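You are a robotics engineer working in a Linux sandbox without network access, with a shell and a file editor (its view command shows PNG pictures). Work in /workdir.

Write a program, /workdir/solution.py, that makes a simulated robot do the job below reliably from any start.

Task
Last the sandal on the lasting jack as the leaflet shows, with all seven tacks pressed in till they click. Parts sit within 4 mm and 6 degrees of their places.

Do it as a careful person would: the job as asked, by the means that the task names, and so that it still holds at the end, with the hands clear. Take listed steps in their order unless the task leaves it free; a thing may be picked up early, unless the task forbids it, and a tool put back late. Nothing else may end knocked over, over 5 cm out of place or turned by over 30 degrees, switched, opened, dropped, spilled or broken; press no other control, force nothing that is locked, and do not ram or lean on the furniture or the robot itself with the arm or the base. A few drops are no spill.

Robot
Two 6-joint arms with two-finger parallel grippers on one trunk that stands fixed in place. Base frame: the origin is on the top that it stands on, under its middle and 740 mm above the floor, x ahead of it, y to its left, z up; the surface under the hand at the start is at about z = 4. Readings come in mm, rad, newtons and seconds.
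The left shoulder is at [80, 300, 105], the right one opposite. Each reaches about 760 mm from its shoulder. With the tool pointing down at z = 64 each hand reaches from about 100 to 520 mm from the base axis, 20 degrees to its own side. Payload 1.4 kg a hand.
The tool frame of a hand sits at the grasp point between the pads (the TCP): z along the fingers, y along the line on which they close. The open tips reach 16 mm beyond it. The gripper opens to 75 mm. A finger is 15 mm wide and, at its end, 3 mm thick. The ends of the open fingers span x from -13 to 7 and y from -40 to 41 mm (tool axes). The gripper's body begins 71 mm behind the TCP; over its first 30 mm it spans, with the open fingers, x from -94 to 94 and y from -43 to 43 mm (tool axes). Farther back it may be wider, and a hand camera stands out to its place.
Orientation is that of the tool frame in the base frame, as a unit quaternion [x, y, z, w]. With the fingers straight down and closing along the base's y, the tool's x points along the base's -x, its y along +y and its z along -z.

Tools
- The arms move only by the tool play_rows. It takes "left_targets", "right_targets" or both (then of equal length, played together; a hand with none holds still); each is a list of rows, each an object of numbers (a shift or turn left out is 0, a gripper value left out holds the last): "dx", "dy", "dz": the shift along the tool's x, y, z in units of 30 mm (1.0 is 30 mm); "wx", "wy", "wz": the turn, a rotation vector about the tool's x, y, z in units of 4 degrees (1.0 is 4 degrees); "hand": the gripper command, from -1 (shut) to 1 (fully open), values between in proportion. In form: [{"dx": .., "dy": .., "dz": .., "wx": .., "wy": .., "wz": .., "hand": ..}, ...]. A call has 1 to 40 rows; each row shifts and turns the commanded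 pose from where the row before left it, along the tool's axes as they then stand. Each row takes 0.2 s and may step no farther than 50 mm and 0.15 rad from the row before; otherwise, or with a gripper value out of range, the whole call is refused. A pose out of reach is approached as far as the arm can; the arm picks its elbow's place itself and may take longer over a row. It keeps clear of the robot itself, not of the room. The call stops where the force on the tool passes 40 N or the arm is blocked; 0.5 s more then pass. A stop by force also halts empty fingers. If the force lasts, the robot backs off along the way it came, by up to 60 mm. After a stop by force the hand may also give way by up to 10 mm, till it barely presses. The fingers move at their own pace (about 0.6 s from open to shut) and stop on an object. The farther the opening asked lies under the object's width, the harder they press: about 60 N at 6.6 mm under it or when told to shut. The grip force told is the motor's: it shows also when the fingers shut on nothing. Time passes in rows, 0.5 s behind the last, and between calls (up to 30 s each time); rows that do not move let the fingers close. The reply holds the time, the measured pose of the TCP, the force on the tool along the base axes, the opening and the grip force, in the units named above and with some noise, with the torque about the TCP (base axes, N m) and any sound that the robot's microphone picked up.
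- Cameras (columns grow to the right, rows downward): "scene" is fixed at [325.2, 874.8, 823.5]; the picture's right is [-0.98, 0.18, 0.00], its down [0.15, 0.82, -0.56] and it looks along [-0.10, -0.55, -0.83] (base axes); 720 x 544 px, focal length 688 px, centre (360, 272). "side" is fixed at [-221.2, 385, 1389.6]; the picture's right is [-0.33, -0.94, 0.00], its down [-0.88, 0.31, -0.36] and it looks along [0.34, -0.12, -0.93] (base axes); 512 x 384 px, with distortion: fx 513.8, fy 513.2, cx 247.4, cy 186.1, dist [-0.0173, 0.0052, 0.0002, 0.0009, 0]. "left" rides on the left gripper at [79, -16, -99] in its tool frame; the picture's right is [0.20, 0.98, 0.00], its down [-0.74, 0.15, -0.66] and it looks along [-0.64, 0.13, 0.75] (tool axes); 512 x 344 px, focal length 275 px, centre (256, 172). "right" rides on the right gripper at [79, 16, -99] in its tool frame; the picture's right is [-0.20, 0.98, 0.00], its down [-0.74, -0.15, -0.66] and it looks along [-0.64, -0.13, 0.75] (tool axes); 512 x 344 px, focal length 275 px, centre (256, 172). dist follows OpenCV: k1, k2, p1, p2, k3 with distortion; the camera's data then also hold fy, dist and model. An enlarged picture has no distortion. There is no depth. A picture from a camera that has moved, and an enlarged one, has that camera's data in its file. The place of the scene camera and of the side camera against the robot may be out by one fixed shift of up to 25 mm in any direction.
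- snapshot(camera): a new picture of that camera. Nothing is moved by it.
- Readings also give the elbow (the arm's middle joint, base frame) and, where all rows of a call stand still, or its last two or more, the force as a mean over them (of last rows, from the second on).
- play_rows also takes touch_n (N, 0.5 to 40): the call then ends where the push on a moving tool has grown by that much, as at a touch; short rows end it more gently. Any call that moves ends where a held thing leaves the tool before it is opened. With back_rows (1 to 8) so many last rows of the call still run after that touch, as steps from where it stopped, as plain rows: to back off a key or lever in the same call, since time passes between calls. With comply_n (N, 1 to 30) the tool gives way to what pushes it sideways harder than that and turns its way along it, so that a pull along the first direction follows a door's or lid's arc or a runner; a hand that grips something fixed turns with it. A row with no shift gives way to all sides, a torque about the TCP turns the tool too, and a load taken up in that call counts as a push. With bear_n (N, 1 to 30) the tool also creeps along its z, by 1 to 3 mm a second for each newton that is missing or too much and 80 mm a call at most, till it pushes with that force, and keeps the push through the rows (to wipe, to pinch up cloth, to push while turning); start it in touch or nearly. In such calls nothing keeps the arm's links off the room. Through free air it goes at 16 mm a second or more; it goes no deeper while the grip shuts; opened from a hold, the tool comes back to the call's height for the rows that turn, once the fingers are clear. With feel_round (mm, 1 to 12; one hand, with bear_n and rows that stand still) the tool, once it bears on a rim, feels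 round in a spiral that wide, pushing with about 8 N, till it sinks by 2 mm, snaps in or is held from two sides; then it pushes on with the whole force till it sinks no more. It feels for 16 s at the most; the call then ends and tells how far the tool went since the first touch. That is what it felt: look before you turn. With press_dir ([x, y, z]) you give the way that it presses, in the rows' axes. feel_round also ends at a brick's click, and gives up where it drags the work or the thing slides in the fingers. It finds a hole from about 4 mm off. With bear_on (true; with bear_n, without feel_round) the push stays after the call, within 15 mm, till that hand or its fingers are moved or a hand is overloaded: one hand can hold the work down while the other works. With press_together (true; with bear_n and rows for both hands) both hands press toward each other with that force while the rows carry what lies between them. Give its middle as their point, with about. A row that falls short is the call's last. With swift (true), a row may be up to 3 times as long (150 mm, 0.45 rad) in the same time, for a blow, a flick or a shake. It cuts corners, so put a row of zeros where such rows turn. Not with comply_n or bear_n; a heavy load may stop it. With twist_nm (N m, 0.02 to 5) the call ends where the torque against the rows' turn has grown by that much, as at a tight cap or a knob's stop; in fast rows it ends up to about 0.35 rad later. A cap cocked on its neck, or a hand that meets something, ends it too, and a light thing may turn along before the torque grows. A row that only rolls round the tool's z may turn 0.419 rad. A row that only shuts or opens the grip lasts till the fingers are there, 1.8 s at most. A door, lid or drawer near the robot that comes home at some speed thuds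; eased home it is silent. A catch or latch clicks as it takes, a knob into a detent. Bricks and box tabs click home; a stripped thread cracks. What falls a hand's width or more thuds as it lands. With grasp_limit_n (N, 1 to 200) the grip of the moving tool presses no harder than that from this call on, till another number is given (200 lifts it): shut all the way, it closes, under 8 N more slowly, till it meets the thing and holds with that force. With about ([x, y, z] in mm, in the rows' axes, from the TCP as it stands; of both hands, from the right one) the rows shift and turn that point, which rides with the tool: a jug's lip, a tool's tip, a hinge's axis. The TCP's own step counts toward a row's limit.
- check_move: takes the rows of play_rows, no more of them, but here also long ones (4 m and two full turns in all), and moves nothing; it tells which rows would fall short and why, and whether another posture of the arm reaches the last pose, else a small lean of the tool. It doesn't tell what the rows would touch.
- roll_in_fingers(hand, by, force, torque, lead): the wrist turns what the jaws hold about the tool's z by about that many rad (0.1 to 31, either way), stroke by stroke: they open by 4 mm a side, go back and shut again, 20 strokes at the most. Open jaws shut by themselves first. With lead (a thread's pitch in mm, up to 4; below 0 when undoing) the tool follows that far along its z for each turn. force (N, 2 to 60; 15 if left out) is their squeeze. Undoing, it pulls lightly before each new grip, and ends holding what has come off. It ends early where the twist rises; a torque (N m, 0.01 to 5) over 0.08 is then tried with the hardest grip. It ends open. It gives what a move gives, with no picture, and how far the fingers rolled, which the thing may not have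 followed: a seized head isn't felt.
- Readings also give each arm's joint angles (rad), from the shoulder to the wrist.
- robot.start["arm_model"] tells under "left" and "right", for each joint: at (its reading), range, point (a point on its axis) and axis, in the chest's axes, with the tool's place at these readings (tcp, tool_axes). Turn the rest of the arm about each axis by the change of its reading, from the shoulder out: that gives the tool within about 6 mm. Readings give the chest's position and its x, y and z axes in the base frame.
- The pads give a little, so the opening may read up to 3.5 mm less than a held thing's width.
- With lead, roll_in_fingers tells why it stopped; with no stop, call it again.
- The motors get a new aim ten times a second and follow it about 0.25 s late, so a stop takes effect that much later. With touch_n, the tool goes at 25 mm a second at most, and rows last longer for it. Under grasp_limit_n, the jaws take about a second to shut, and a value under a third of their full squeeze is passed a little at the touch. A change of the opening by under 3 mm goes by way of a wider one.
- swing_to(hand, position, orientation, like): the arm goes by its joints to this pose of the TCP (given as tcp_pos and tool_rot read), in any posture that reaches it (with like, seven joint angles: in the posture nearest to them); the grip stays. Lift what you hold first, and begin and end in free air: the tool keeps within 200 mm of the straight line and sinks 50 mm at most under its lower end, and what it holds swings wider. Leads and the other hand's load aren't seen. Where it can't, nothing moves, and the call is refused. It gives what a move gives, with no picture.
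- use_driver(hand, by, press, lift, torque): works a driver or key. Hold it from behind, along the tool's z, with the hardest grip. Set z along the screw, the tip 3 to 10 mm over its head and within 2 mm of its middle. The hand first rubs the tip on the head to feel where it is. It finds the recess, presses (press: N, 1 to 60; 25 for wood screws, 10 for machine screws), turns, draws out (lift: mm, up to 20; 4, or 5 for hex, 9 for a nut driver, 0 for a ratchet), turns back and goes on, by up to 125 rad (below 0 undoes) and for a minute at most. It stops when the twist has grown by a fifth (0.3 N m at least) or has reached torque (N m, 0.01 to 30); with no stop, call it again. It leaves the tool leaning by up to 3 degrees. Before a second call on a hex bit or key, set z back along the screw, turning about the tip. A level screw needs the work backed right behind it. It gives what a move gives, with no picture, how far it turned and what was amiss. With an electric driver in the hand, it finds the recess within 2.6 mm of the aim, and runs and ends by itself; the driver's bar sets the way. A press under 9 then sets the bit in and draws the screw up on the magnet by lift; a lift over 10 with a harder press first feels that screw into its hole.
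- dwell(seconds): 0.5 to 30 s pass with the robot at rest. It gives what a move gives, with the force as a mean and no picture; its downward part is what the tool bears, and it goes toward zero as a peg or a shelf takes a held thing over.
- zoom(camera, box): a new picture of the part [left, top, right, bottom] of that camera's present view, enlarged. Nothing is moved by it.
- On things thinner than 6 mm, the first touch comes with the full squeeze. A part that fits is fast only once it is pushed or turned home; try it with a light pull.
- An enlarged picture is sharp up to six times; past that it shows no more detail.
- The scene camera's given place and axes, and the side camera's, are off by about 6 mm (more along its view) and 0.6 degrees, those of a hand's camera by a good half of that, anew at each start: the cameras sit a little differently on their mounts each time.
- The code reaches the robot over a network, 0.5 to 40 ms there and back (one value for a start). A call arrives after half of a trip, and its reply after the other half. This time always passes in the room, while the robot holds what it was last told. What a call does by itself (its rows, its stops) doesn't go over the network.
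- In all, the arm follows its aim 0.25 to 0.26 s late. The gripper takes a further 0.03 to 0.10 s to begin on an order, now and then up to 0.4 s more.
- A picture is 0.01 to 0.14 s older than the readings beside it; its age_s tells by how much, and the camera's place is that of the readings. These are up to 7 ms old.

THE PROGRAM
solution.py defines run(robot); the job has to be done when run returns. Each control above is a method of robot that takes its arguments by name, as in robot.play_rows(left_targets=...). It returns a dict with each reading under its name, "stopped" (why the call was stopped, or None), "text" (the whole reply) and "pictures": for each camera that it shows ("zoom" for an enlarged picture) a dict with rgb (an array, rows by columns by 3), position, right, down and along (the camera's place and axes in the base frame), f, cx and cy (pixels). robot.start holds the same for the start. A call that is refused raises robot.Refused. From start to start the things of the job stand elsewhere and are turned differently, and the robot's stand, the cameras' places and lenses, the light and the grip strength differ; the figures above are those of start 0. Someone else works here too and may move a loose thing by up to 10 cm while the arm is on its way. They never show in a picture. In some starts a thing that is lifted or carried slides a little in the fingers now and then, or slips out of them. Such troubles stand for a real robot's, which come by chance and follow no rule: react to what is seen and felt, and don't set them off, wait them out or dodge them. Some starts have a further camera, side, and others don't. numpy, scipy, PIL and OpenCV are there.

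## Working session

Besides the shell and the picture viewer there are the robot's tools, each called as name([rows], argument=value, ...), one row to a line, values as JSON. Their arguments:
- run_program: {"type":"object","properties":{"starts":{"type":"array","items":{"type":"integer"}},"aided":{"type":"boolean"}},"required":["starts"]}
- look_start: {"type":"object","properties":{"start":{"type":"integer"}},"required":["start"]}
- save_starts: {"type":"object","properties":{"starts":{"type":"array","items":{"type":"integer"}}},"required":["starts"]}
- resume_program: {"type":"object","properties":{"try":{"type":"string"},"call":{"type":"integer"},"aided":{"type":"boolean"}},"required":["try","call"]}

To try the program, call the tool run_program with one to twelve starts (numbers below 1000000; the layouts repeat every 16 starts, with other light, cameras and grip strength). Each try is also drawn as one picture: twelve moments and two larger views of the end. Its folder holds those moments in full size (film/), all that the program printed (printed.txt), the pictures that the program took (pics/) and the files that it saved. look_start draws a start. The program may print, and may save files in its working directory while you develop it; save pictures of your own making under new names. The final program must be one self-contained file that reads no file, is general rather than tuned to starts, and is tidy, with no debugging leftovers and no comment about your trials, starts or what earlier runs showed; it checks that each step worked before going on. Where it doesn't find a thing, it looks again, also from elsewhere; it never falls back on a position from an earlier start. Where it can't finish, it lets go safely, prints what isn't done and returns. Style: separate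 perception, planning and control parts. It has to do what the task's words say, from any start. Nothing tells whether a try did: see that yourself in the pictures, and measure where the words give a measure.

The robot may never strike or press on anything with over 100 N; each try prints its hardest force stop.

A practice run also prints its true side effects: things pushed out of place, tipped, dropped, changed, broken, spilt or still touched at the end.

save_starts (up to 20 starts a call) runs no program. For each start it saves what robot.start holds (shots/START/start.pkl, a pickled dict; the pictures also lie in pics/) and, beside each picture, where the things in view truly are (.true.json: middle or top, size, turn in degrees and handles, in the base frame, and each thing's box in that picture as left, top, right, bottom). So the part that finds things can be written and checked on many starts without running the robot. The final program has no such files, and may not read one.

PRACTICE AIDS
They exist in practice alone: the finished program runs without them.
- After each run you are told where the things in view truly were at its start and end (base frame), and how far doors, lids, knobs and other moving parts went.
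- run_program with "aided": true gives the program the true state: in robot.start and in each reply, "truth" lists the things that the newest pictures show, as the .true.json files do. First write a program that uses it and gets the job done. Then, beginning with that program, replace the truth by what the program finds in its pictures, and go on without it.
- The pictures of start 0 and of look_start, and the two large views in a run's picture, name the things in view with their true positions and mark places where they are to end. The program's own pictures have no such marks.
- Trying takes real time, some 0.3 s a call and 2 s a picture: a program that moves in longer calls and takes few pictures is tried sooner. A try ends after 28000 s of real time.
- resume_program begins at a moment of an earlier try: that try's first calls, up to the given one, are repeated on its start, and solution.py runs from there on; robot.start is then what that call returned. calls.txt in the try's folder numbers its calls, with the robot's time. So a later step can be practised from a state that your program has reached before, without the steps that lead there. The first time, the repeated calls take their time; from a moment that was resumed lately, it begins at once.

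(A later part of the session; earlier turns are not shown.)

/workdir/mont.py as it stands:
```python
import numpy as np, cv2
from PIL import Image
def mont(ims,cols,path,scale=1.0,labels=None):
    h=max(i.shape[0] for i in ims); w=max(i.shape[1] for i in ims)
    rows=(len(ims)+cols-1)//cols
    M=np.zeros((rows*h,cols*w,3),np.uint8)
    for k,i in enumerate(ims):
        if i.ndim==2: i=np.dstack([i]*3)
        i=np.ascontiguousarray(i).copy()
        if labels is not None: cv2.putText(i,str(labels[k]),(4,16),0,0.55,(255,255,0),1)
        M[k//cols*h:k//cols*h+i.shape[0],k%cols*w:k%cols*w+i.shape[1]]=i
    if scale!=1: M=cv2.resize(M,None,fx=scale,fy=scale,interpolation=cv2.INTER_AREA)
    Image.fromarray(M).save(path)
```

View /workdir/pics/a.png

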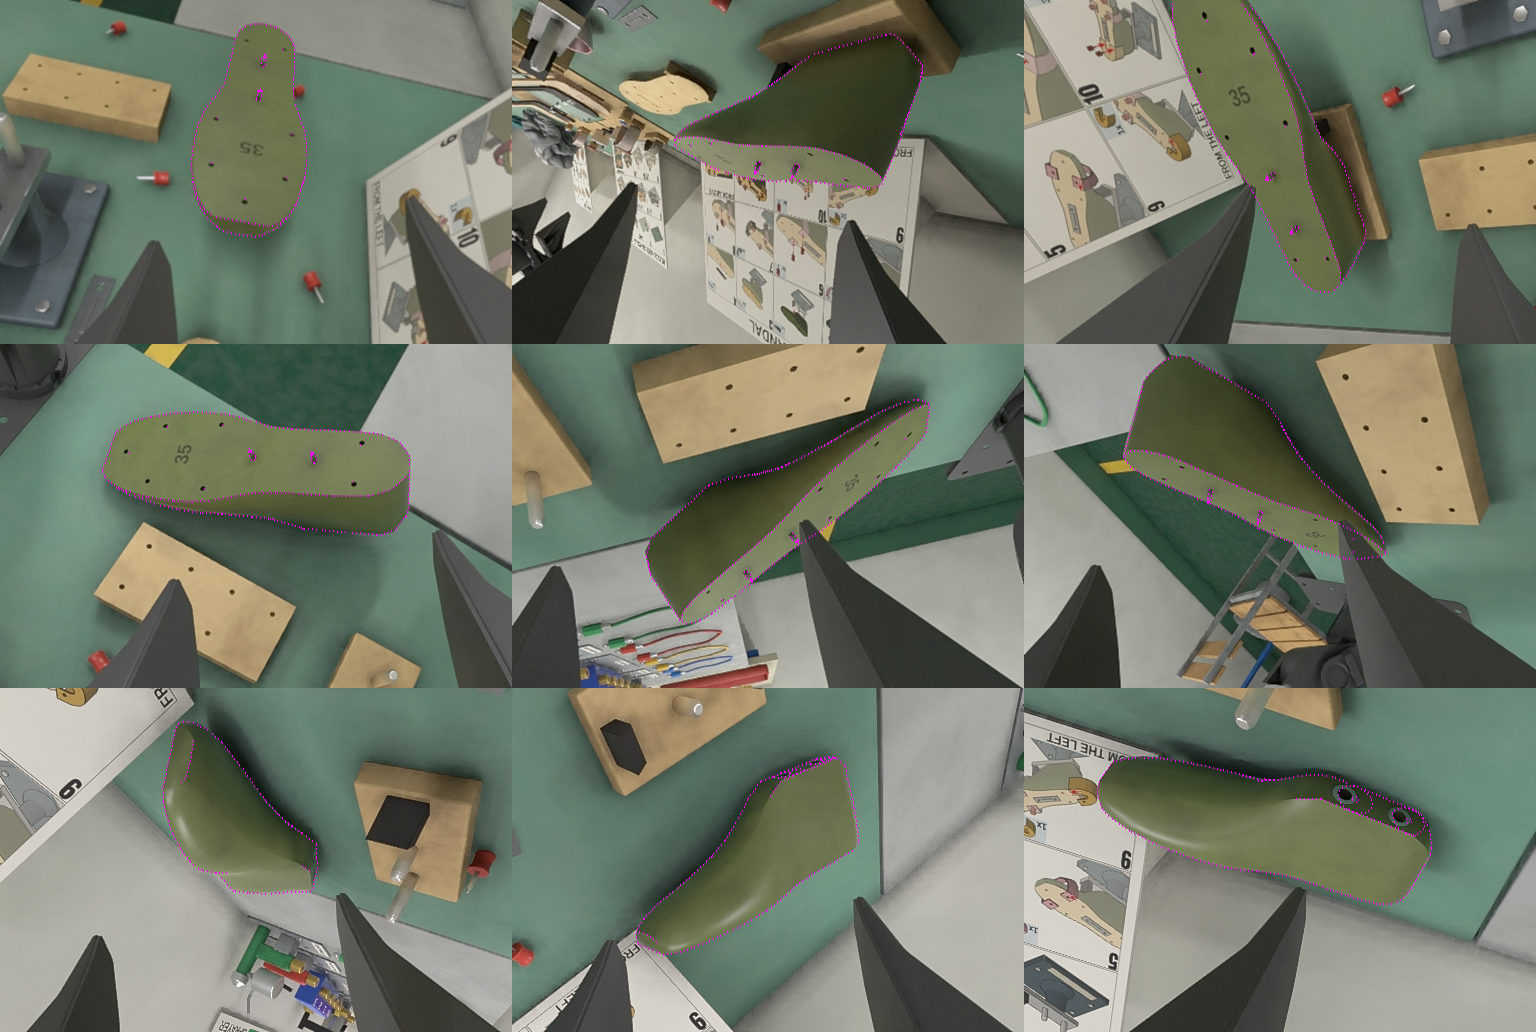

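```bash
cd /workdir && ls -la && wc -l src/* exp/*.py dev.py && cat src/a_geom.py src/b0_mesh.py
```

```text
total 112
drwxr-xr-x  8 agent agent  4096 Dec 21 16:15 .
drwxr-xr-x 22 root  root   4096 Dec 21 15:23 ..
-rw-r--r--  1 agent agent  5998 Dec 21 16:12 dev.py
drwxr-xr-x  2 agent agent  4096 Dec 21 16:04 exp
-rw-r--r--  1 agent agent  2150 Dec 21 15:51 fitk.py
-rw-r--r--  1 agent agent  1857 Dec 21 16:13 fitk2.py
-rw-r--r--  1 agent agent  1119 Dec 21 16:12 m_jack.py
-rw-r--r--  1 agent agent  2379 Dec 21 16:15 m_last.pkl
-rw-r--r--  1 agent agent  2615 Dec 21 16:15 m_last.py
-rw-r--r--  1 agent agent   630 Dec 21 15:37 mont.py
drwxr-xr-x  2 agent agent  4096 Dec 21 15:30 pics
drwxr-xr-x 12 agent agent  4096 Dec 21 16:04 runs
-rw-r--r--  1 agent agent  4658 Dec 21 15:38 sfm.py
drwxr-xr-x 18 agent agent  4096 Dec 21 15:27 shots
-rw-r--r--  1 agent agent 25451 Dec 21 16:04 solution.py
drwxr-xr-x  2 agent agent  4096 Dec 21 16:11 src
drwxr-xr-x  3 agent agent  4096 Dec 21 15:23 start0
-rw-r--r--  1 agent agent  1463 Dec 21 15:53 t_cal.py
-rw-r--r--  1 agent agent   662 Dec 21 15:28 truth.py
  168 src/a_geom.py
   89 src/b0_mesh.py
  233 src/c1_calib.py
  162 src/c2_fit.py
   45 exp/base.py
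   26 exp/e1.py
   68 exp/e2.py
   87 exp/e3.py
   86 dev.py
  964 total
import functools
import itertools
import math

import cv2
import numpy as np
from scipy import ndimage
from scipy.optimize import least_squares
from scipy.spatial import ConvexHull, cKDTree
from scipy.spatial.transform import Rotation

# ======================================================================
# Geometry: poses are 4x4 matrices, lengths are mm
# ======================================================================

X, Y, Z = np.eye(3)
DEG = math.pi / 180


def unit(v):
    v = np.asarray(v, float)
    return v / np.maximum(np.linalg.norm(v, axis=-1, keepdims=True), 1e-12)


def rot(vector):
    return cv2.Rodrigues(np.asarray(vector, float).reshape(3, 1))[0]


def rotvec(matrix):
    return Rotation.from_matrix(matrix[..., :3, :3]).as_rotvec()


def pose(position=(0, 0, 0), rotation=None):
    T = np.eye(4)
    T[:3, 3] = position
    if rotation is not None:
        T[:3, :3] = rotation
    return T


def twist(v):
    """The pose given by a shift v[:3] and a rotation vector v[3:]."""
    return pose(v[:3], rot(v[3:6]))


def inv(T):
    return pose(-T[:3, :3].T @ T[:3, 3], T[:3, :3].T)


def apply(T, points):
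    return np.asarray(points, float) @ T[:3, :3].T + T[:3, 3]


def shifted(T, by):
    return pose(T[:3, 3] + by, T[:3, :3])


def turned_about(T, point, vector):
    R = rot(vector)
    return pose(point - R @ point, R) @ T


def frame_zy(position, z, y):
    """The pose with this z axis whose y axis is nearest to y."""
    z = unit(z)
    x = unit(np.cross(y, z))
    return pose(position, np.column_stack([x, np.cross(z, x), z]))


def gap(A, B):
    """Distance (mm) and angle (rad) between two poses."""
    cosine = (np.trace(A[:3, :3].T @ B[:3, :3]) - 1) / 2
    return np.linalg.norm(A[:3, 3] - B[:3, 3]), math.acos(min(1.0, max(-1.0, cosine)))


def blend(A, B, share):
    turn = rotvec(B[:3, :3] @ A[:3, :3].T)
    return pose(A[:3, 3] + share * (B[:3, 3] - A[:3, 3]), rot(share * turn) @ A[:3, :3])


def axis_rotations(axis, angles):
    """Rotation matrices about one axis for an array of angles."""
    K = np.cross(np.eye(3), axis)
    s, c = np.sin(angles)[..., None, None], np.cos(angles)[..., None, None]
    return np.eye(3) + s * K + (1 - c) * (K @ K)


class Kinematics:
    """One arm's joints, from the model that the robot tells at the start."""

    JOINTS = [0, 1, 3, 4, 5, 6]

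    def __init__(self, model, chest):
        self.at = np.array(model["at"])[self.JOINTS]
        self.low, self.high = np.array(model["range"])[self.JOINTS].T
        self.points = np.array(model["point"])[self.JOINTS] + chest
        self.axes = unit(np.array(model["axis"])[self.JOINTS])
        axes = Rotation.from_matrix(np.array(model["tool_axes"]).T).as_matrix()
        self.tool = pose(np.array(model["tcp"]) + chest, axes)
        p, a = self.points, self.axes
        self.base = p[0]
        wrist = p[5] + a[5] * np.dot(p[4] - p[5], a[5])
        self.wrist_in_tool = apply(inv(self.tool), wrist)
        self.ahead = unit(np.cross(a[1], Z))
        flat = [np.array([np.dot(v - p[0], self.ahead), v[2]]) for v in (p[1], p[2], p[3], wrist)]
        self.shoulder = flat[0]
        links = np.diff(flat, axis=0)
        self.lengths = np.linalg.norm(links, axis=1)
        self.slopes = np.arctan2(links[:, 0], links[:, 1])

    def frames(self, q):
        """How each link has moved from the model's posture: (..., 6, 4, 4)."""
        q = np.asarray(q, float)
        out = np.zeros(q.shape[:-1] + (6, 4, 4))
        T = np.eye(4)
        for j in range(6):
            step = np.zeros(q.shape[:-1] + (4, 4))
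            R = axis_rotations(self.axes[j], q[..., j] - self.at[j])
            step[..., :3, :3], step[..., 3, 3] = R, 1
            step[..., :3, 3] = self.points[j] - R @ self.points[j]
            T = T @ step
            out[..., j, :, :] = T
        return out

    def forward(self, q):
        return self.frames(q)[..., 5, :, :] @ self.tool

    def joint_lines(self, q):
        """A point on each joint's axis, the axes, and the tool's pose."""
        F = self.frames(q)
        points = np.einsum("...jab,jb->...ja", F[..., :3, :3], self.points) + F[..., :3, 3]
        axes = np.einsum("...jab,jb->...ja", F[..., :3, :3], self.axes)
        return points, axes, F[..., 5, :, :] @ self.tool

    def jacobian(self, q):
        points, axes, T = self.joint_lines(q)
        return np.vstack([np.cross(axes, T[:3, 3] - points).T, axes.T])

    def inverse(self, T):
        """Elbow-up joint angles for tool poses (..., 4, 4); NaN where out of reach."""
        R = T[..., :3, :3]
        wrist = R @ self.wrist_in_tool + T[..., :3, 3]
        flat = wrist - self.base
        yaw = np.arctan2(flat @ np.cross(Z, self.ahead), flat @ self.ahead)
        basis = np.column_stack([self.ahead, np.cross(Z, self.ahead), Z])
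        rest = np.swapaxes(axis_rotations(Z, yaw), -1, -2) @ R @ self.tool[:3, :3].T
        along = rest @ self.tool[:3, 2] @ basis
        own = self.tool[:3, 2] @ basis
        side = np.arcsin(np.clip(along[..., 1], -1, 1)) - math.asin(own[1])
        pitch = np.arctan2(-along[..., 0], -along[..., 2]) - math.atan2(-own[0], -own[2])
        swing = side * np.sign(np.cross(self.axes[4], self.tool[:3, 2]) @ basis[:, 1])
        done = axis_rotations(self.axes[1], pitch) @ axis_rotations(self.axes[4], swing)
        spin = np.swapaxes(done, -1, -2) @ rest @ self.tool[:3, 0]
        roll = np.arctan2(spin @ np.cross(self.axes[5], self.tool[:3, 0]), spin @ self.tool[:3, 0])
        upper, fore, hand = self.lengths
        r = np.hypot(flat[..., 0], flat[..., 1]) - hand * np.sin(self.slopes[2] + pitch) - self.shoulder[0]
        z = wrist[..., 2] - hand * np.cos(self.slopes[2] + pitch) - self.shoulder[1]
        with np.errstate(invalid="ignore"):
            bend = np.arccos((r * r + z * z - upper ** 2 - fore ** 2) / (2 * upper * fore))
        lift = np.arctan2(r, z) - np.arctan2(fore * np.sin(bend), upper + fore * np.cos(bend))
        d2, d3 = lift - self.slopes[0], bend - (self.slopes[1] - self.slopes[0])
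        d4 = (pitch - d2 - d3 + self.at[3] + math.pi) % (2 * math.pi) - math.pi - self.at[3]
        return self.at + np.stack([yaw * self.axes[0][2], d2, d3, d4, swing, roll], -1)

    def margin(self, q):
        """How far (rad) the nearest joint is from its end; negative beyond it or out of reach."""
        room = np.minimum(q - self.low, self.high - q).min(-1)
        return np.where(np.isnan(room), -9.0, room)


class Mesh:
    """A triangle mesh with lines drawn on it (rims of holes, labels)."""

    def __init__(self, points, faces=(), lines=(), line_normals=(), smooth=False):
        self.points = np.asarray(points, float).reshape(-1, 3)
        self.faces = np.asarray(faces, int).reshape(-1, 3)
        self.lines = np.asarray(lines, int).reshape(-1, 2)
        self.line_normals = np.asarray(line_normals, float).reshape(-1, 3)
        self.smooth = np.broadcast_to(smooth, len(self.faces))
        self._edges = None

    def __add__(self, other):
        n = len(self.points)
        return Mesh(np.r_[self.points, other.points], np.r_[self.faces, other.faces + n],
                    np.r_[self.lines, other.lines + n], np.r_[self.line_normals, other.line_normals],
                    np.r_[self.smooth, other.smooth])

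    def moved(self, T):
        faces = self.faces if np.linalg.det(T[:3, :3]) > 0 else self.faces[:, ::-1]
        return Mesh(apply(T, self.points), faces, self.lines, self.line_normals @ T[:3, :3].T, self.smooth)

    @property
    def normals(self):
        a, b, c = self.points[self.faces].transpose(1, 0, 2)
        return unit(np.cross(b - a, c - a))

    @property
    def edges(self):
        """Each edge's two ends, the normals on both of its sides, and whether it is a visible crease."""
        if self._edges is None:
            ends = self.faces[:, [0, 1, 1, 2, 2, 0]].reshape(-1, 2)
            order = np.argsort(ends.min(1) * len(self.points) + ends.max(1), kind="stable").reshape(-1, 2)
            sides = self.normals[order // 3]
            cosine = (sides[:, 0] * sides[:, 1]).sum(1)
            crease = (cosine < math.cos(50 * DEG)) & ~self.smooth[order // 3].all(1)
            keep = cosine < 0.99999
            self._edges = (np.r_[ends[order[:, 0]][keep], self.lines],
                           np.r_[sides[keep], np.repeat(self.line_normals[:, None], 2, 1)],
                           np.r_[crease[keep], np.ones(len(self.lines), bool)])
        return self._edges

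    def surface(self, spacing):
        """Points spread over the surface, no farther apart than about this."""
        out = []
        for a, b, c in self.points[self.faces]:
            n = int(max(np.linalg.norm(b - a), np.linalg.norm(c - b), np.linalg.norm(a - c)) * 2 / spacing) + 1
            i, j = np.triu_indices(n + 1)
            out.append(a + np.outer(i / n, b - a) + np.outer(1 - j / n, c - a))
        out = np.concatenate(out)
        return out[np.unique(np.round(out / spacing), axis=0, return_index=True)[1]]


def loft(rings, smooth=False):
    """A closed body through convex rings of equally many points."""
    rings = np.asarray(rings, float)
    index = np.arange(rings.shape[0] * rings.shape[1]).reshape(rings.shape[:2])
    a, b = index[:-1], np.roll(index, -1, 1)[:-1]
    c, d = index[1:], np.roll(index, -1, 1)[1:]
    walls = np.r_[np.stack([a, b, d], -1).reshape(-1, 3), np.stack([a, d, c], -1).reshape(-1, 3)]
    caps = [(r[0], r[k], r[k + 1]) for r in (index[0, ::-1], index[-1]) for k in range(1, len(r) - 1)]
    faces, points = np.r_[walls, caps], rings.reshape(-1, 3)
    if np.linalg.det(points[faces]).sum() < 0:
        faces = faces[:, ::-1]
    return Mesh(points, faces, smooth=(np.arange(len(faces)) < len(walls)) & smooth)


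def box(xs, ys, zs):
    return loft([[(xs[i], ys[j], z) for i, j in ((0, 0), (1, 0), (1, 1), (0, 1))] for z in zs])


def circle(x, y, z, radius, sides=16):
    angle = np.arange(sides) * 2 * math.pi / sides
    return np.c_[x + radius * np.cos(angle), y + radius * np.sin(angle), np.full(sides, z)]


def turned(x, y, profile, sides=16):
    """A round body about a vertical axis; the profile lists (z, radius)."""
    return loft([circle(x, y, z, radius, sides) for z, radius in profile], smooth=True)


def drawn(points, normal=Z):
    index = np.arange(len(points))
    return Mesh(points, lines=np.c_[index, np.roll(index, -1)], line_normals=[normal] * len(points))


def joined(meshes):
    return functools.reduce(Mesh.__add__, meshes)
```

```bash
cd /workdir && cat src/c1_calib.py src/c2_fit.py
```

```text
# ======================================================================
# Perception: pictures and the calibration of arms and hand cameras
# ======================================================================

class Calibration:
    """Where an arm and its camera truly are, given what the motors read."""

    SIGMA = np.r_[[2 * DEG] * 6, [4.0] * 3, [0.45 * DEG] * 3, 0.3]
    GIVE = np.array([0, 0.045, 0.08, 0.42, 0.55, 0.8]) * DEG     # per N m of gravity
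    PLAY = np.array([0.12, 0.01, 0, 0, 0, 0.01]) * DEG

    def __init__(self, kin, told_mount):
        self.kin, self.told_mount = kin, told_mount
        self.values = np.zeros(len(self.SIGMA))

    def gravity(self, q):
        p, axes, T = self.kin.joint_lines(q)
        hand = T[..., :3, :3] @ np.array([-35.0, 0, -85]) + T[..., :3, 3]
        links = [(1.3, (p[..., 1, :] + p[..., 2, :]) / 2), (1.0, (p[..., 2, :] + p[..., 3, :]) / 2),
                 (0.45, (p[..., 3, :] + p[..., 4, :]) / 2), (0.35, p[..., 5, :]), (0.6, hand)]
        torque = np.zeros(np.shape(q))
        for j, (mass, centre) in enumerate(links):
            each = (np.cross(centre[..., None, :] - p, -0.0098 * mass * Z) * axes).sum(-1)
            torque[..., :j + 2] += each[..., :j + 2]
        return torque

    def error(self, q, heading=0, values=None):
        values = self.values if values is None else values
        return values[:6] + (1 + values[12]) * self.GIVE * self.gravity(q) - self.PLAY * heading

    def mount(self, values=None):
        return self.told_mount @ twist((self.values if values is None else values)[6:12])

    def tool(self, q, heading=0, values=None):
        return self.kin.forward(q + self.error(q, heading, values))

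    def joints(self, T):
        """The readings at which the tool truly has the pose T."""
        q = self.kin.inverse(T)
        return q - self.error(q)


class View:
    """One picture of a hand camera. Pixel centres have whole coordinates."""

    def __init__(self, picture, calibration, heading, opening, stand=0):
        self.rgb, self.f = picture["rgb"], picture["f"]
        self.centre = np.array([picture["cx"], picture["cy"]]) - 0.5
        self.size = np.array(self.rgb.shape[1::-1])
        self.calibration, self.heading, self.opening = calibration, heading, opening
        self.told, self.stand, self.cache = told_pose(picture), stand, {}
        self.update()

    def update(self):
        cal = self.calibration
        self.q = cal.kin.inverse(self.told @ inv(cal.told_mount))
        self.tool = cal.tool(self.q, self.heading)
        self.pose = self.tool @ cal.mount()

    def project(self, points):
        c = apply(inv(self.pose), points)
        return self.f * c[..., :2] / np.maximum(c[..., 2:], 1.0) + self.centre

    def rays(self, pixels):
        flat = (np.asarray(pixels, float) - self.centre) / self.f
        return unit(np.concatenate([flat, np.ones_like(flat[..., :1])], -1)) @ self.pose[:3, :3].T

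    def on_level(self, pixels, z):
        rays, eye = self.rays(pixels), self.pose[:3, 3]
        return eye + rays * (z - eye[2]) / np.minimum(rays[..., 2:], -0.02)

    def behind_hand(self, pixels, depth):
        return np.zeros(len(pixels), bool)

    def inside(self, pixels, border=0):
        return ((pixels >= border) & (pixels <= self.size - 1 - border)).all(-1)


def told_pose(picture):
    axes = np.column_stack([picture["right"], picture["down"], picture["along"]])
    return pose(picture["position"], Rotation.from_matrix(axes).as_matrix())


def nearest_point(origins, rays):
    across = np.eye(3) - rays[:, :, None] * rays[:, None, :]
    return np.linalg.solve(across.sum(0) + 1e-9 * np.eye(3), np.einsum("nij,nj->i", across, origins))


def keypoints(view, usable):
    grey = cv2.resize(cv2.cvtColor(view.rgb, cv2.COLOR_RGB2GRAY), None, fx=2, fy=2, interpolation=cv2.INTER_CUBIC)
    mask = cv2.resize(usable.astype(np.uint8), grey.shape[::-1], interpolation=cv2.INTER_NEAREST)
    found, marks = cv2.SIFT_create(1500, contrastThreshold=0.015).detectAndCompute(grey, mask)
    if len(found) < 2:
        return np.zeros((0, 2)), np.zeros((0, 128), np.float32)
    pixels = (np.array([k.pt for k in found]) - 0.75) / 2
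    return pixels, np.sqrt(marks / np.maximum(marks.sum(1, keepdims=True), 1))


def link_keypoints(views, features, tolerance, ratio):
    """Pairs (view, keypoint, view, keypoint) that look alike and whose rays meet near the bench."""
    rays = [v.rays(f[0]).astype(np.float32) for v, f in zip(views, features)]
    pairs = []
    for i, j in itertools.combinations(range(len(views)), 2):
        if min(len(rays[i]), len(rays[j])) < 10:
            continue
        A, B = views[i].pose[:3, 3], views[j].pose[:3, 3]
        off_plane = np.abs(unit(np.cross(rays[i], B - A)).astype(np.float32) @ rays[j].T)
        distance = 2 - 2 * features[i][1] @ features[j][1].T
        distance[off_plane > max(tolerance, 0.02)] = 4
        a, b = np.arange(len(distance)), distance.argmin(1)
        best = distance[a, b]
        mutual = distance.argmin(0)[b] == a
        distance[a, b] = 4
        good = mutual & (best < ratio ** 2 * distance.min(1)) & (best < 0.16) & (off_plane[a, b] < tolerance)
        cosine = (rays[i] * rays[j][b]).sum(1)
        reach = (rays[i] @ (B - A) - cosine * (rays[j][b] @ (B - A))) / np.maximum(1 - cosine ** 2, 1e-6)
        height = A[2] + reach * rays[i][:, 2]
        good &= (reach > 80) & (reach < 900) & (np.abs(height - 120) < 160 + 800 * tolerance) & (cosine < 0.997)
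        if good.sum() >= 6:
            pairs += [(i, m, j, n) for m, n in zip(a[good], b[good])]
    return pairs


def chain_links(pairs):
    parent = {}

    def root(node):
        while parent.setdefault(node, node) != node:
            node = parent[node]
        return node

    for i, m, j, n in pairs:
        parent[root((i, m))] = root((j, n))
    groups = {}
    for node in list(parent):
        groups.setdefault(root(node), []).append(node)
    return [g for g in groups.values() if len({i for i, _ in g}) == len(g)]


def adjust_bundle(views, features, tracks, loose, extra=None):
    """Fits the calibrations so that the rays of each track meet. Returns the share that does."""
    cals = list({id(v.calibration): v.calibration for v in views}.values())
    size, count = len(Calibration.SIGMA), len(views)
    cam = np.array([i for t in tracks for i, _ in t])
    spot = np.repeat(np.arange(len(tracks)), [len(t) for t in tracks])
    pixels = np.array([features[i][0][k] for t in tracks for i, k in t])
    focal = np.array([v.f for v in views])[cam, None]
    seen = (pixels - np.array([v.centre for v in views])[cam]) / focal
    sigma = np.r_[np.tile(Calibration.SIGMA, len(cals)), np.tile([0.3] * 3 + [0.07 * DEG] * 3, count)]
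    x = np.r_[np.concatenate([c.values for c in cals]), np.zeros(6 * count)]
    first = size * len(cals)

    def cameras(x):
        P = np.zeros((count, 4, 4))
        for n, cal in enumerate(cals):
            own = [i for i, v in enumerate(views) if v.calibration is cal]
            values = x[n * size:(n + 1) * size]
            q, heading = np.array([views[i].q for i in own]), np.array([views[i].heading for i in own])
            P[own] = cal.tool(q, heading, values) @ cal.mount(values)
        jitter = x[first:].reshape(-1, 6)
        P[:, :3, 3] += jitter[:, :3]
        P[:, :3, :3] = Rotation.from_rotvec(jitter[:, 3:]).as_matrix() @ P[:, :3, :3]
        return P

    def summed(index, n, terms):
        out = np.zeros((n,) + terms.shape[1:])
        np.add.at(out, index, terms)
        return out

    P = cameras(x)
    rays = np.einsum("nij,nj->ni", P[cam, :3, :3], unit(np.c_[seen, np.ones(len(seen))]))
    across = np.eye(3) - rays[:, :, None] * rays[:, None, :]
    points = np.linalg.solve(summed(spot, len(tracks), across) + 1e-9 * np.eye(3),
                             summed(spot, len(tracks), across @ P[cam, :3, 3:]))[..., 0]
    for scale in np.geomspace(loose, 0.6, 14):
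        P = cameras(x)
        moves = np.zeros((6 * count, len(x)))
        moves[:, first:] = np.eye(6 * count)
        for k in range(first):
            Q = cameras(x + 1e-3 * sigma * (np.arange(len(x)) == k))
            turn = rotvec(Q[:, :3, :3] @ np.swapaxes(P[:, :3, :3], 1, 2))
            moves[:, k] = np.c_[Q[:, :3, 3] - P[:, :3, 3], turn].ravel() / (1e-3 * sigma[k])
        R, d = P[cam, :3, :3], points[spot] - P[cam, :3, 3]
        c = np.einsum("nji,nj->ni", R, d)
        depth = np.maximum(c[:, 2:], 40)
        miss = (c[:, :2] / depth - seen) * focal
        length = np.linalg.norm(miss, axis=1)
        weight = ((c[:, 2] > 40) / (1 + (length / scale) ** 2) / (0.6 * scale))[:, None, None]
        flat = np.concatenate([np.tile(np.eye(2), (len(c), 1, 1)), -(c[:, :2] / depth)[:, :, None]], 2)
        by_point = weight * (focal / depth)[:, :, None] * flat @ np.swapaxes(R, 1, 2)
        by_camera = np.concatenate([-by_point, np.cross(by_point, d[:, None, :])], 2)
        r = weight * miss[:, :, None]
        pt, ct = np.swapaxes(by_point, 1, 2), np.swapaxes(by_camera, 1, 2)
        V = np.linalg.inv(summed(spot, len(tracks), pt @ by_point) + 1e-5 * np.eye(3))
        W = np.zeros((len(tracks), count, 6, 3))
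        W[spot, cam] = ct @ by_point
        W = W.reshape(len(tracks), -1, 3)
        point_pull = summed(spot, len(tracks), pt @ r)
        WV = (W @ V).transpose(1, 0, 2).reshape(6 * count, -1)
        S = -WV @ W.transpose(1, 0, 2).reshape(6 * count, -1).T
        for i, block in enumerate(summed(cam, count, ct @ by_camera)):
            S[6 * i:6 * i + 6, 6 * i:6 * i + 6] += block
        g = summed(cam, count, ct @ r).ravel() - WV @ point_pull.ravel()
        H, pull = moves.T @ S @ moves + np.diag(sigma ** -2), moves.T @ g + x / sigma ** 2
        for n, cal in enumerate(cals if extra else []):
            own = slice(n * size, (n + 1) * size)
            more_H, more_pull = extra(cal, x[own])
            H[own, own] += more_H
            pull[own] += more_pull
        step = -np.linalg.solve(H, pull)
        x += step
        points -= (V @ (point_pull + np.swapaxes(W, 1, 2) @ (moves @ step)[:, None]))[..., 0].clip(-60, 60)
    covariance = np.linalg.inv(H)
    for n, cal in enumerate(cals):
        cal.values = x[n * size:(n + 1) * size].copy()
        cal.covariance = covariance[n * size:(n + 1) * size, n * size:(n + 1) * size]
    for view in views:
        view.update()
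    return np.bincount(cam[length < 1], minlength=count)


def calibrate(views, usable, extra=None):
    """Calibrates both arms from pictures of the bench. Returns the good keypoints per picture."""
    features = [keypoints(v, usable(v)) for v in views]
    for tolerance, ratio, loose in ((0.2, 0.72, 25), (0.03, 0.8, 6), (0.006, 0.85, 2)):
        pairs = link_keypoints(views, features, tolerance, ratio)
        tracks = chain_links(pairs) if tolerance < 0.1 else [[(i, m), (j, n)] for i, m, j, n in pairs]
        if len(tracks) < 30:
            return np.zeros(len(views), int)
        support = adjust_bundle(views, features, tracks, loose, extra)
    return support


# ======================================================================
# Perception: fitting a shape's edges to pictures
# ======================================================================

def tones(view, blur):
    """Brightness and two hue channels, scaled so that shadows count less than changes of colour."""
    blur = 2 ** round(math.log2(max(blur, 0.7) / 0.7)) * 0.7
    if blur not in view.cache:
        rgb = cv2.GaussianBlur(view.rgb.astype(np.float32), (0, 0), blur)
        r, g, b = cv2.split(rgb)
        total = r + g + b + 60
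        view.cache[blur] = cv2.merge([np.sqrt(total) * 5, (r - g) * 420 / total, (r + g - 2 * b) * 170 / total])
    return view.cache[blur]


def covered(points, triangles, slack):
    """Which points lie behind one of the triangles; all in the camera's frame."""
    triangles = triangles[(triangles[:, :, 2] > 5).all(1)]
    if not len(triangles) or not len(points):
        return np.zeros(len(points), bool)
    flat, corners = points[:, :2] / points[:, 2:], triangles[..., :2] / triangles[..., 2:]
    volume = np.linalg.det(triangles)
    near = ((corners.max(1) > flat.min(0)) & (corners.min(1) < flat.max(0))).all(1) & (volume < -1e-3)
    shares = points.astype(np.float32) @ np.linalg.inv(triangles[near]).transpose(2, 1, 0).astype(np.float32)
    within = shares.min(0) > 1e-5
    return (within & (shares.sum(0) > 1 + slack / points[:, 2:])).any(1)


class Outline:
    """Points along those edges of a posed shape that a view shows."""

    def __init__(self, mesh, T, view, blockers=(), spacing=5.0):
        to_camera = inv(view.pose) @ T
        eye = inv(to_camera)[:3, 3]
        ends, sides, crease = mesh.edges
        facing = np.einsum("eki,ei->ek", sides, unit(eye - mesh.points[ends[:, 0]]))
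        rim = (facing[:, 0] > 0) != (facing[:, 1] > 0)
        corners = apply(to_camera, mesh.points)
        use = (rim | crease & (facing.min(1) > 0.12)) & (corners[ends, 2] > 10).all(1)
        ends, rim, outward = ends[use], rim[use], sides[use].sum(1)
        pixels = view.f * corners[ends, :2] / corners[ends, 2:]
        run = pixels[:, 1] - pixels[:, 0]
        reach = np.cumsum(np.r_[0, np.linalg.norm(run, axis=1)])
        marks = np.arange(spacing / 2, reach[-1], spacing)
        edge = np.searchsorted(reach, marks) - 1
        share = ((marks - reach[edge]) / (reach[edge + 1] - reach[edge]))[:, None]
        c = corners[ends[edge, 0]] * (1 - share) + corners[ends[edge, 1]] * share
        normals = unit(run[edge] @ np.array([[0, -1], [1, 0]]))
        beyond = c + 0.1 * outward[edge] @ to_camera[:3, :3].T
        normals *= np.where(((beyond[:, :2] / beyond[:, 2:] - c[:, :2] / c[:, 2:]) * normals).sum(1) < 0, -1, 1)[:, None]
        pixels = view.f * c[:, :2] / c[:, 2:] + view.centre
        keep = np.ones(len(c), bool)
        keep[covered(c, corners[mesh.faces], 0.6)] = False
        self.possible = int(keep.sum())
        keep &= view.inside(pixels, 2)
        if keep.any():
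            keep[keep] = ~view.behind_hand(pixels[keep], c[keep, 2])
        for other, where in blockers:
            keep[keep] = ~covered(c[keep], apply(inv(view.pose) @ where, other.points)[other.faces], 1.0)
        self.ends, self.share, self.rim = ends[edge][keep], share[keep], rim[edge][keep]
        self.pixels, self.normals, self.depth = pixels[keep], normals[keep], c[keep, 2]
        self.points = self.on(mesh)

    def on(self, mesh):
        return mesh.points[self.ends[:, 0]] * (1 - self.share) + mesh.points[self.ends[:, 1]] * self.share

    def profiles(self, view, reach):
        """Offsets along the normals, and how strong an edge of the picture is at each (0 to 1, at peaks only)."""
        step = max(0.5, reach / 12)
        offsets = np.arange(-round(reach / step) - 2, round(reach / step) + 3) * step
        image, along = tones(view, step), self.normals @ np.array([[0, 1], [-1, 0]])
        line = self.pixels[:, None] + offsets[:, None] * self.normals[:, None]
        strip = sum(cv2.remap(image, (line + k * max(step, 1.2) * along[:, None]).astype(np.float32), None,
                              cv2.INTER_LINEAR, borderMode=cv2.BORDER_REPLICATE) for k in (-1, 0, 1)) / 3
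        slope = np.linalg.norm(strip[:, 2:] - strip[:, :-2], axis=2) * max(step, 1.0) ** 0.7 / step
        left, middle, right = slope[:, :-2], slope[:, 1:-1], slope[:, 2:]
        peak = (middle >= left) & (middle > right)
        where = offsets[2:-2] + step * np.where(peak, 0.5 * (left - right) / np.minimum(left - 2 * middle + right, -1e-6), 0)
        strength = middle ** 2 / (middle ** 2 + 5.0 ** 2) * (middle / (slope.max(1, keepdims=True) + 1e-6)) ** 0.7
        return where, strength * peak


def pull_to_edges(where, strength, moved, sigma):
    """For outline points that have moved so far: the distance to their edges, and a weight."""
    apart = moved[:, None] - where
    odds = strength * np.exp(-0.5 * (apart / sigma) ** 2)
    total = odds.sum(1)
    return (odds * apart).sum(1) / (total + 1e-9), total / (total + 0.12), odds.max(1)


class Fit:
    """A shape's pose, the share of its outline that the pictures confirm, and the pose's covariance."""

    def __init__(self, T, support=0.0, seen=0.0, covariance=None):
        self.pose, self.support, self.seen = T, support, seen
        self.covariance = np.eye(6) * 1e4 if covariance is None else covariance

    def doubt(self, points):
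        """The largest standard deviation (mm) in the place of any of these points of the shape."""
        J = np.concatenate([np.tile(np.eye(3), (len(points), 1, 1)), np.cross(np.asarray(points)[:, None], np.eye(3))], 2)
        return math.sqrt(np.linalg.eigvalsh(J @ self.covariance @ np.swapaxes(J, 1, 2)).max())


def fit_shape(mesh, T, views, reach, sigma=(20, 20, 20, 0.5, 0.5, 0.5), blockers=(), anchor=None, frames=None,
              finest=0.0, samples=260):
    """Moves a shape by up to about reach (mm) till its edges lie on those of the pictures.

    sigma tells how far it may stray from the anchor pose along and about the base axes. The result
    holds for the arm as it stood in the last view; earlier stands may be a little off. frames gives
    for each view the pose of what the shape rides on.
    """
    anchor = T if anchor is None else anchor
    frames = [np.eye(4)] * len(views) if frames is None else frames
    stands = list(dict.fromkeys(v.stand for v in views[::-1]))
    unknowns = 6 * len(stands)
    slips = np.zeros((len(stands), 6))
    centre = (mesh.points.min(0) + mesh.points.max(0)) / 2
    extent = np.ptp(mesh.points, axis=0).max()
    scales = [v.f / max(np.linalg.norm(apply(F @ T, centre) - v.pose[:3, 3]), 30) for v, F in zip(views, frames)]
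    floor = max(finest, 2.5 / max(scales))
    levels = list(np.geomspace(max(reach, floor), floor, int(math.log(max(reach / floor, 1)) / 0.6) + 2))
    for level in levels:
        found = []
        for view, F, scale in zip(views, frames, scales):
            k = stands.index(view.stand)
            spacing = max(2.5, min(extent * scale, 500) * 5 / samples)
            outline = Outline(mesh, F @ T @ twist(slips[k]), view, blockers, spacing)
            if len(outline.points) > 3:
                pixels = max(level * scale, 2.5)
                found.append((view, F, k, outline, pixels) + outline.profiles(view, pixels * 1.3))
        if not found:
            return Fit(T)
        for narrow in (0.55, 0.42, 0.32):
            H, pull, good, count = np.zeros((unknowns, unknowns)), np.zeros(unknowns), 0.0, 0
            for view, F, k, outline, pixels, where, strength in found:
                to_camera = inv(view.pose) @ F @ T @ twist(slips[k])
                c = apply(to_camera, outline.points)
                flat = c[:, :2] / c[:, 2:]
                moved = ((view.f * flat + view.centre - outline.pixels) * outline.normals).sum(1)
                miss, weight, best = pull_to_edges(where, strength, moved, narrow * pixels)
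                push = view.f / c[:, 2:] * np.c_[outline.normals, -(outline.normals * flat).sum(1)] @ to_camera[:3, :3]
                J = np.zeros((len(c), unknowns))
                J[:, :6] = J[:, 6 * k:6 * k + 6] = np.c_[push, np.cross(outline.points, push)]
                weight = weight / (narrow * pixels * 1.5) ** 2
                H += (J.T * weight) @ J
                pull += (J.T * weight) @ miss
                good, count = good + np.minimum(best * 2, 1).sum(), count + len(c)
            R = T[:3, :3]
            J = np.block([[R, R @ np.cross(centre, np.eye(3))], [np.zeros((3, 3)), R]]) / np.array(sigma)[:, None]
            stray = np.r_[apply(T, centre) - apply(anchor, centre), rotvec(R @ anchor[:3, :3].T)] / sigma
            H[:6, :6] += J.T @ J
            pull[:6] += J.T @ stray
            stiffness = np.tile(1 / np.array([0.6] * 3 + [0.12 * DEG] * 3) ** 2, len(stands) - 1)
            H[6:, 6:] += np.diag(stiffness)
            pull[6:] += stiffness * slips[1:].ravel()
            step = -np.linalg.solve(H, pull)
            T = T @ twist(step[:6])
            slips[1:] += step[6:].reshape(-1, 6)
    seen = max(len(f[3].points) / max(f[3].possible, 1) for f in found)
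    return Fit(T, good / count, seen, np.linalg.inv(H)[:6, :6])
```

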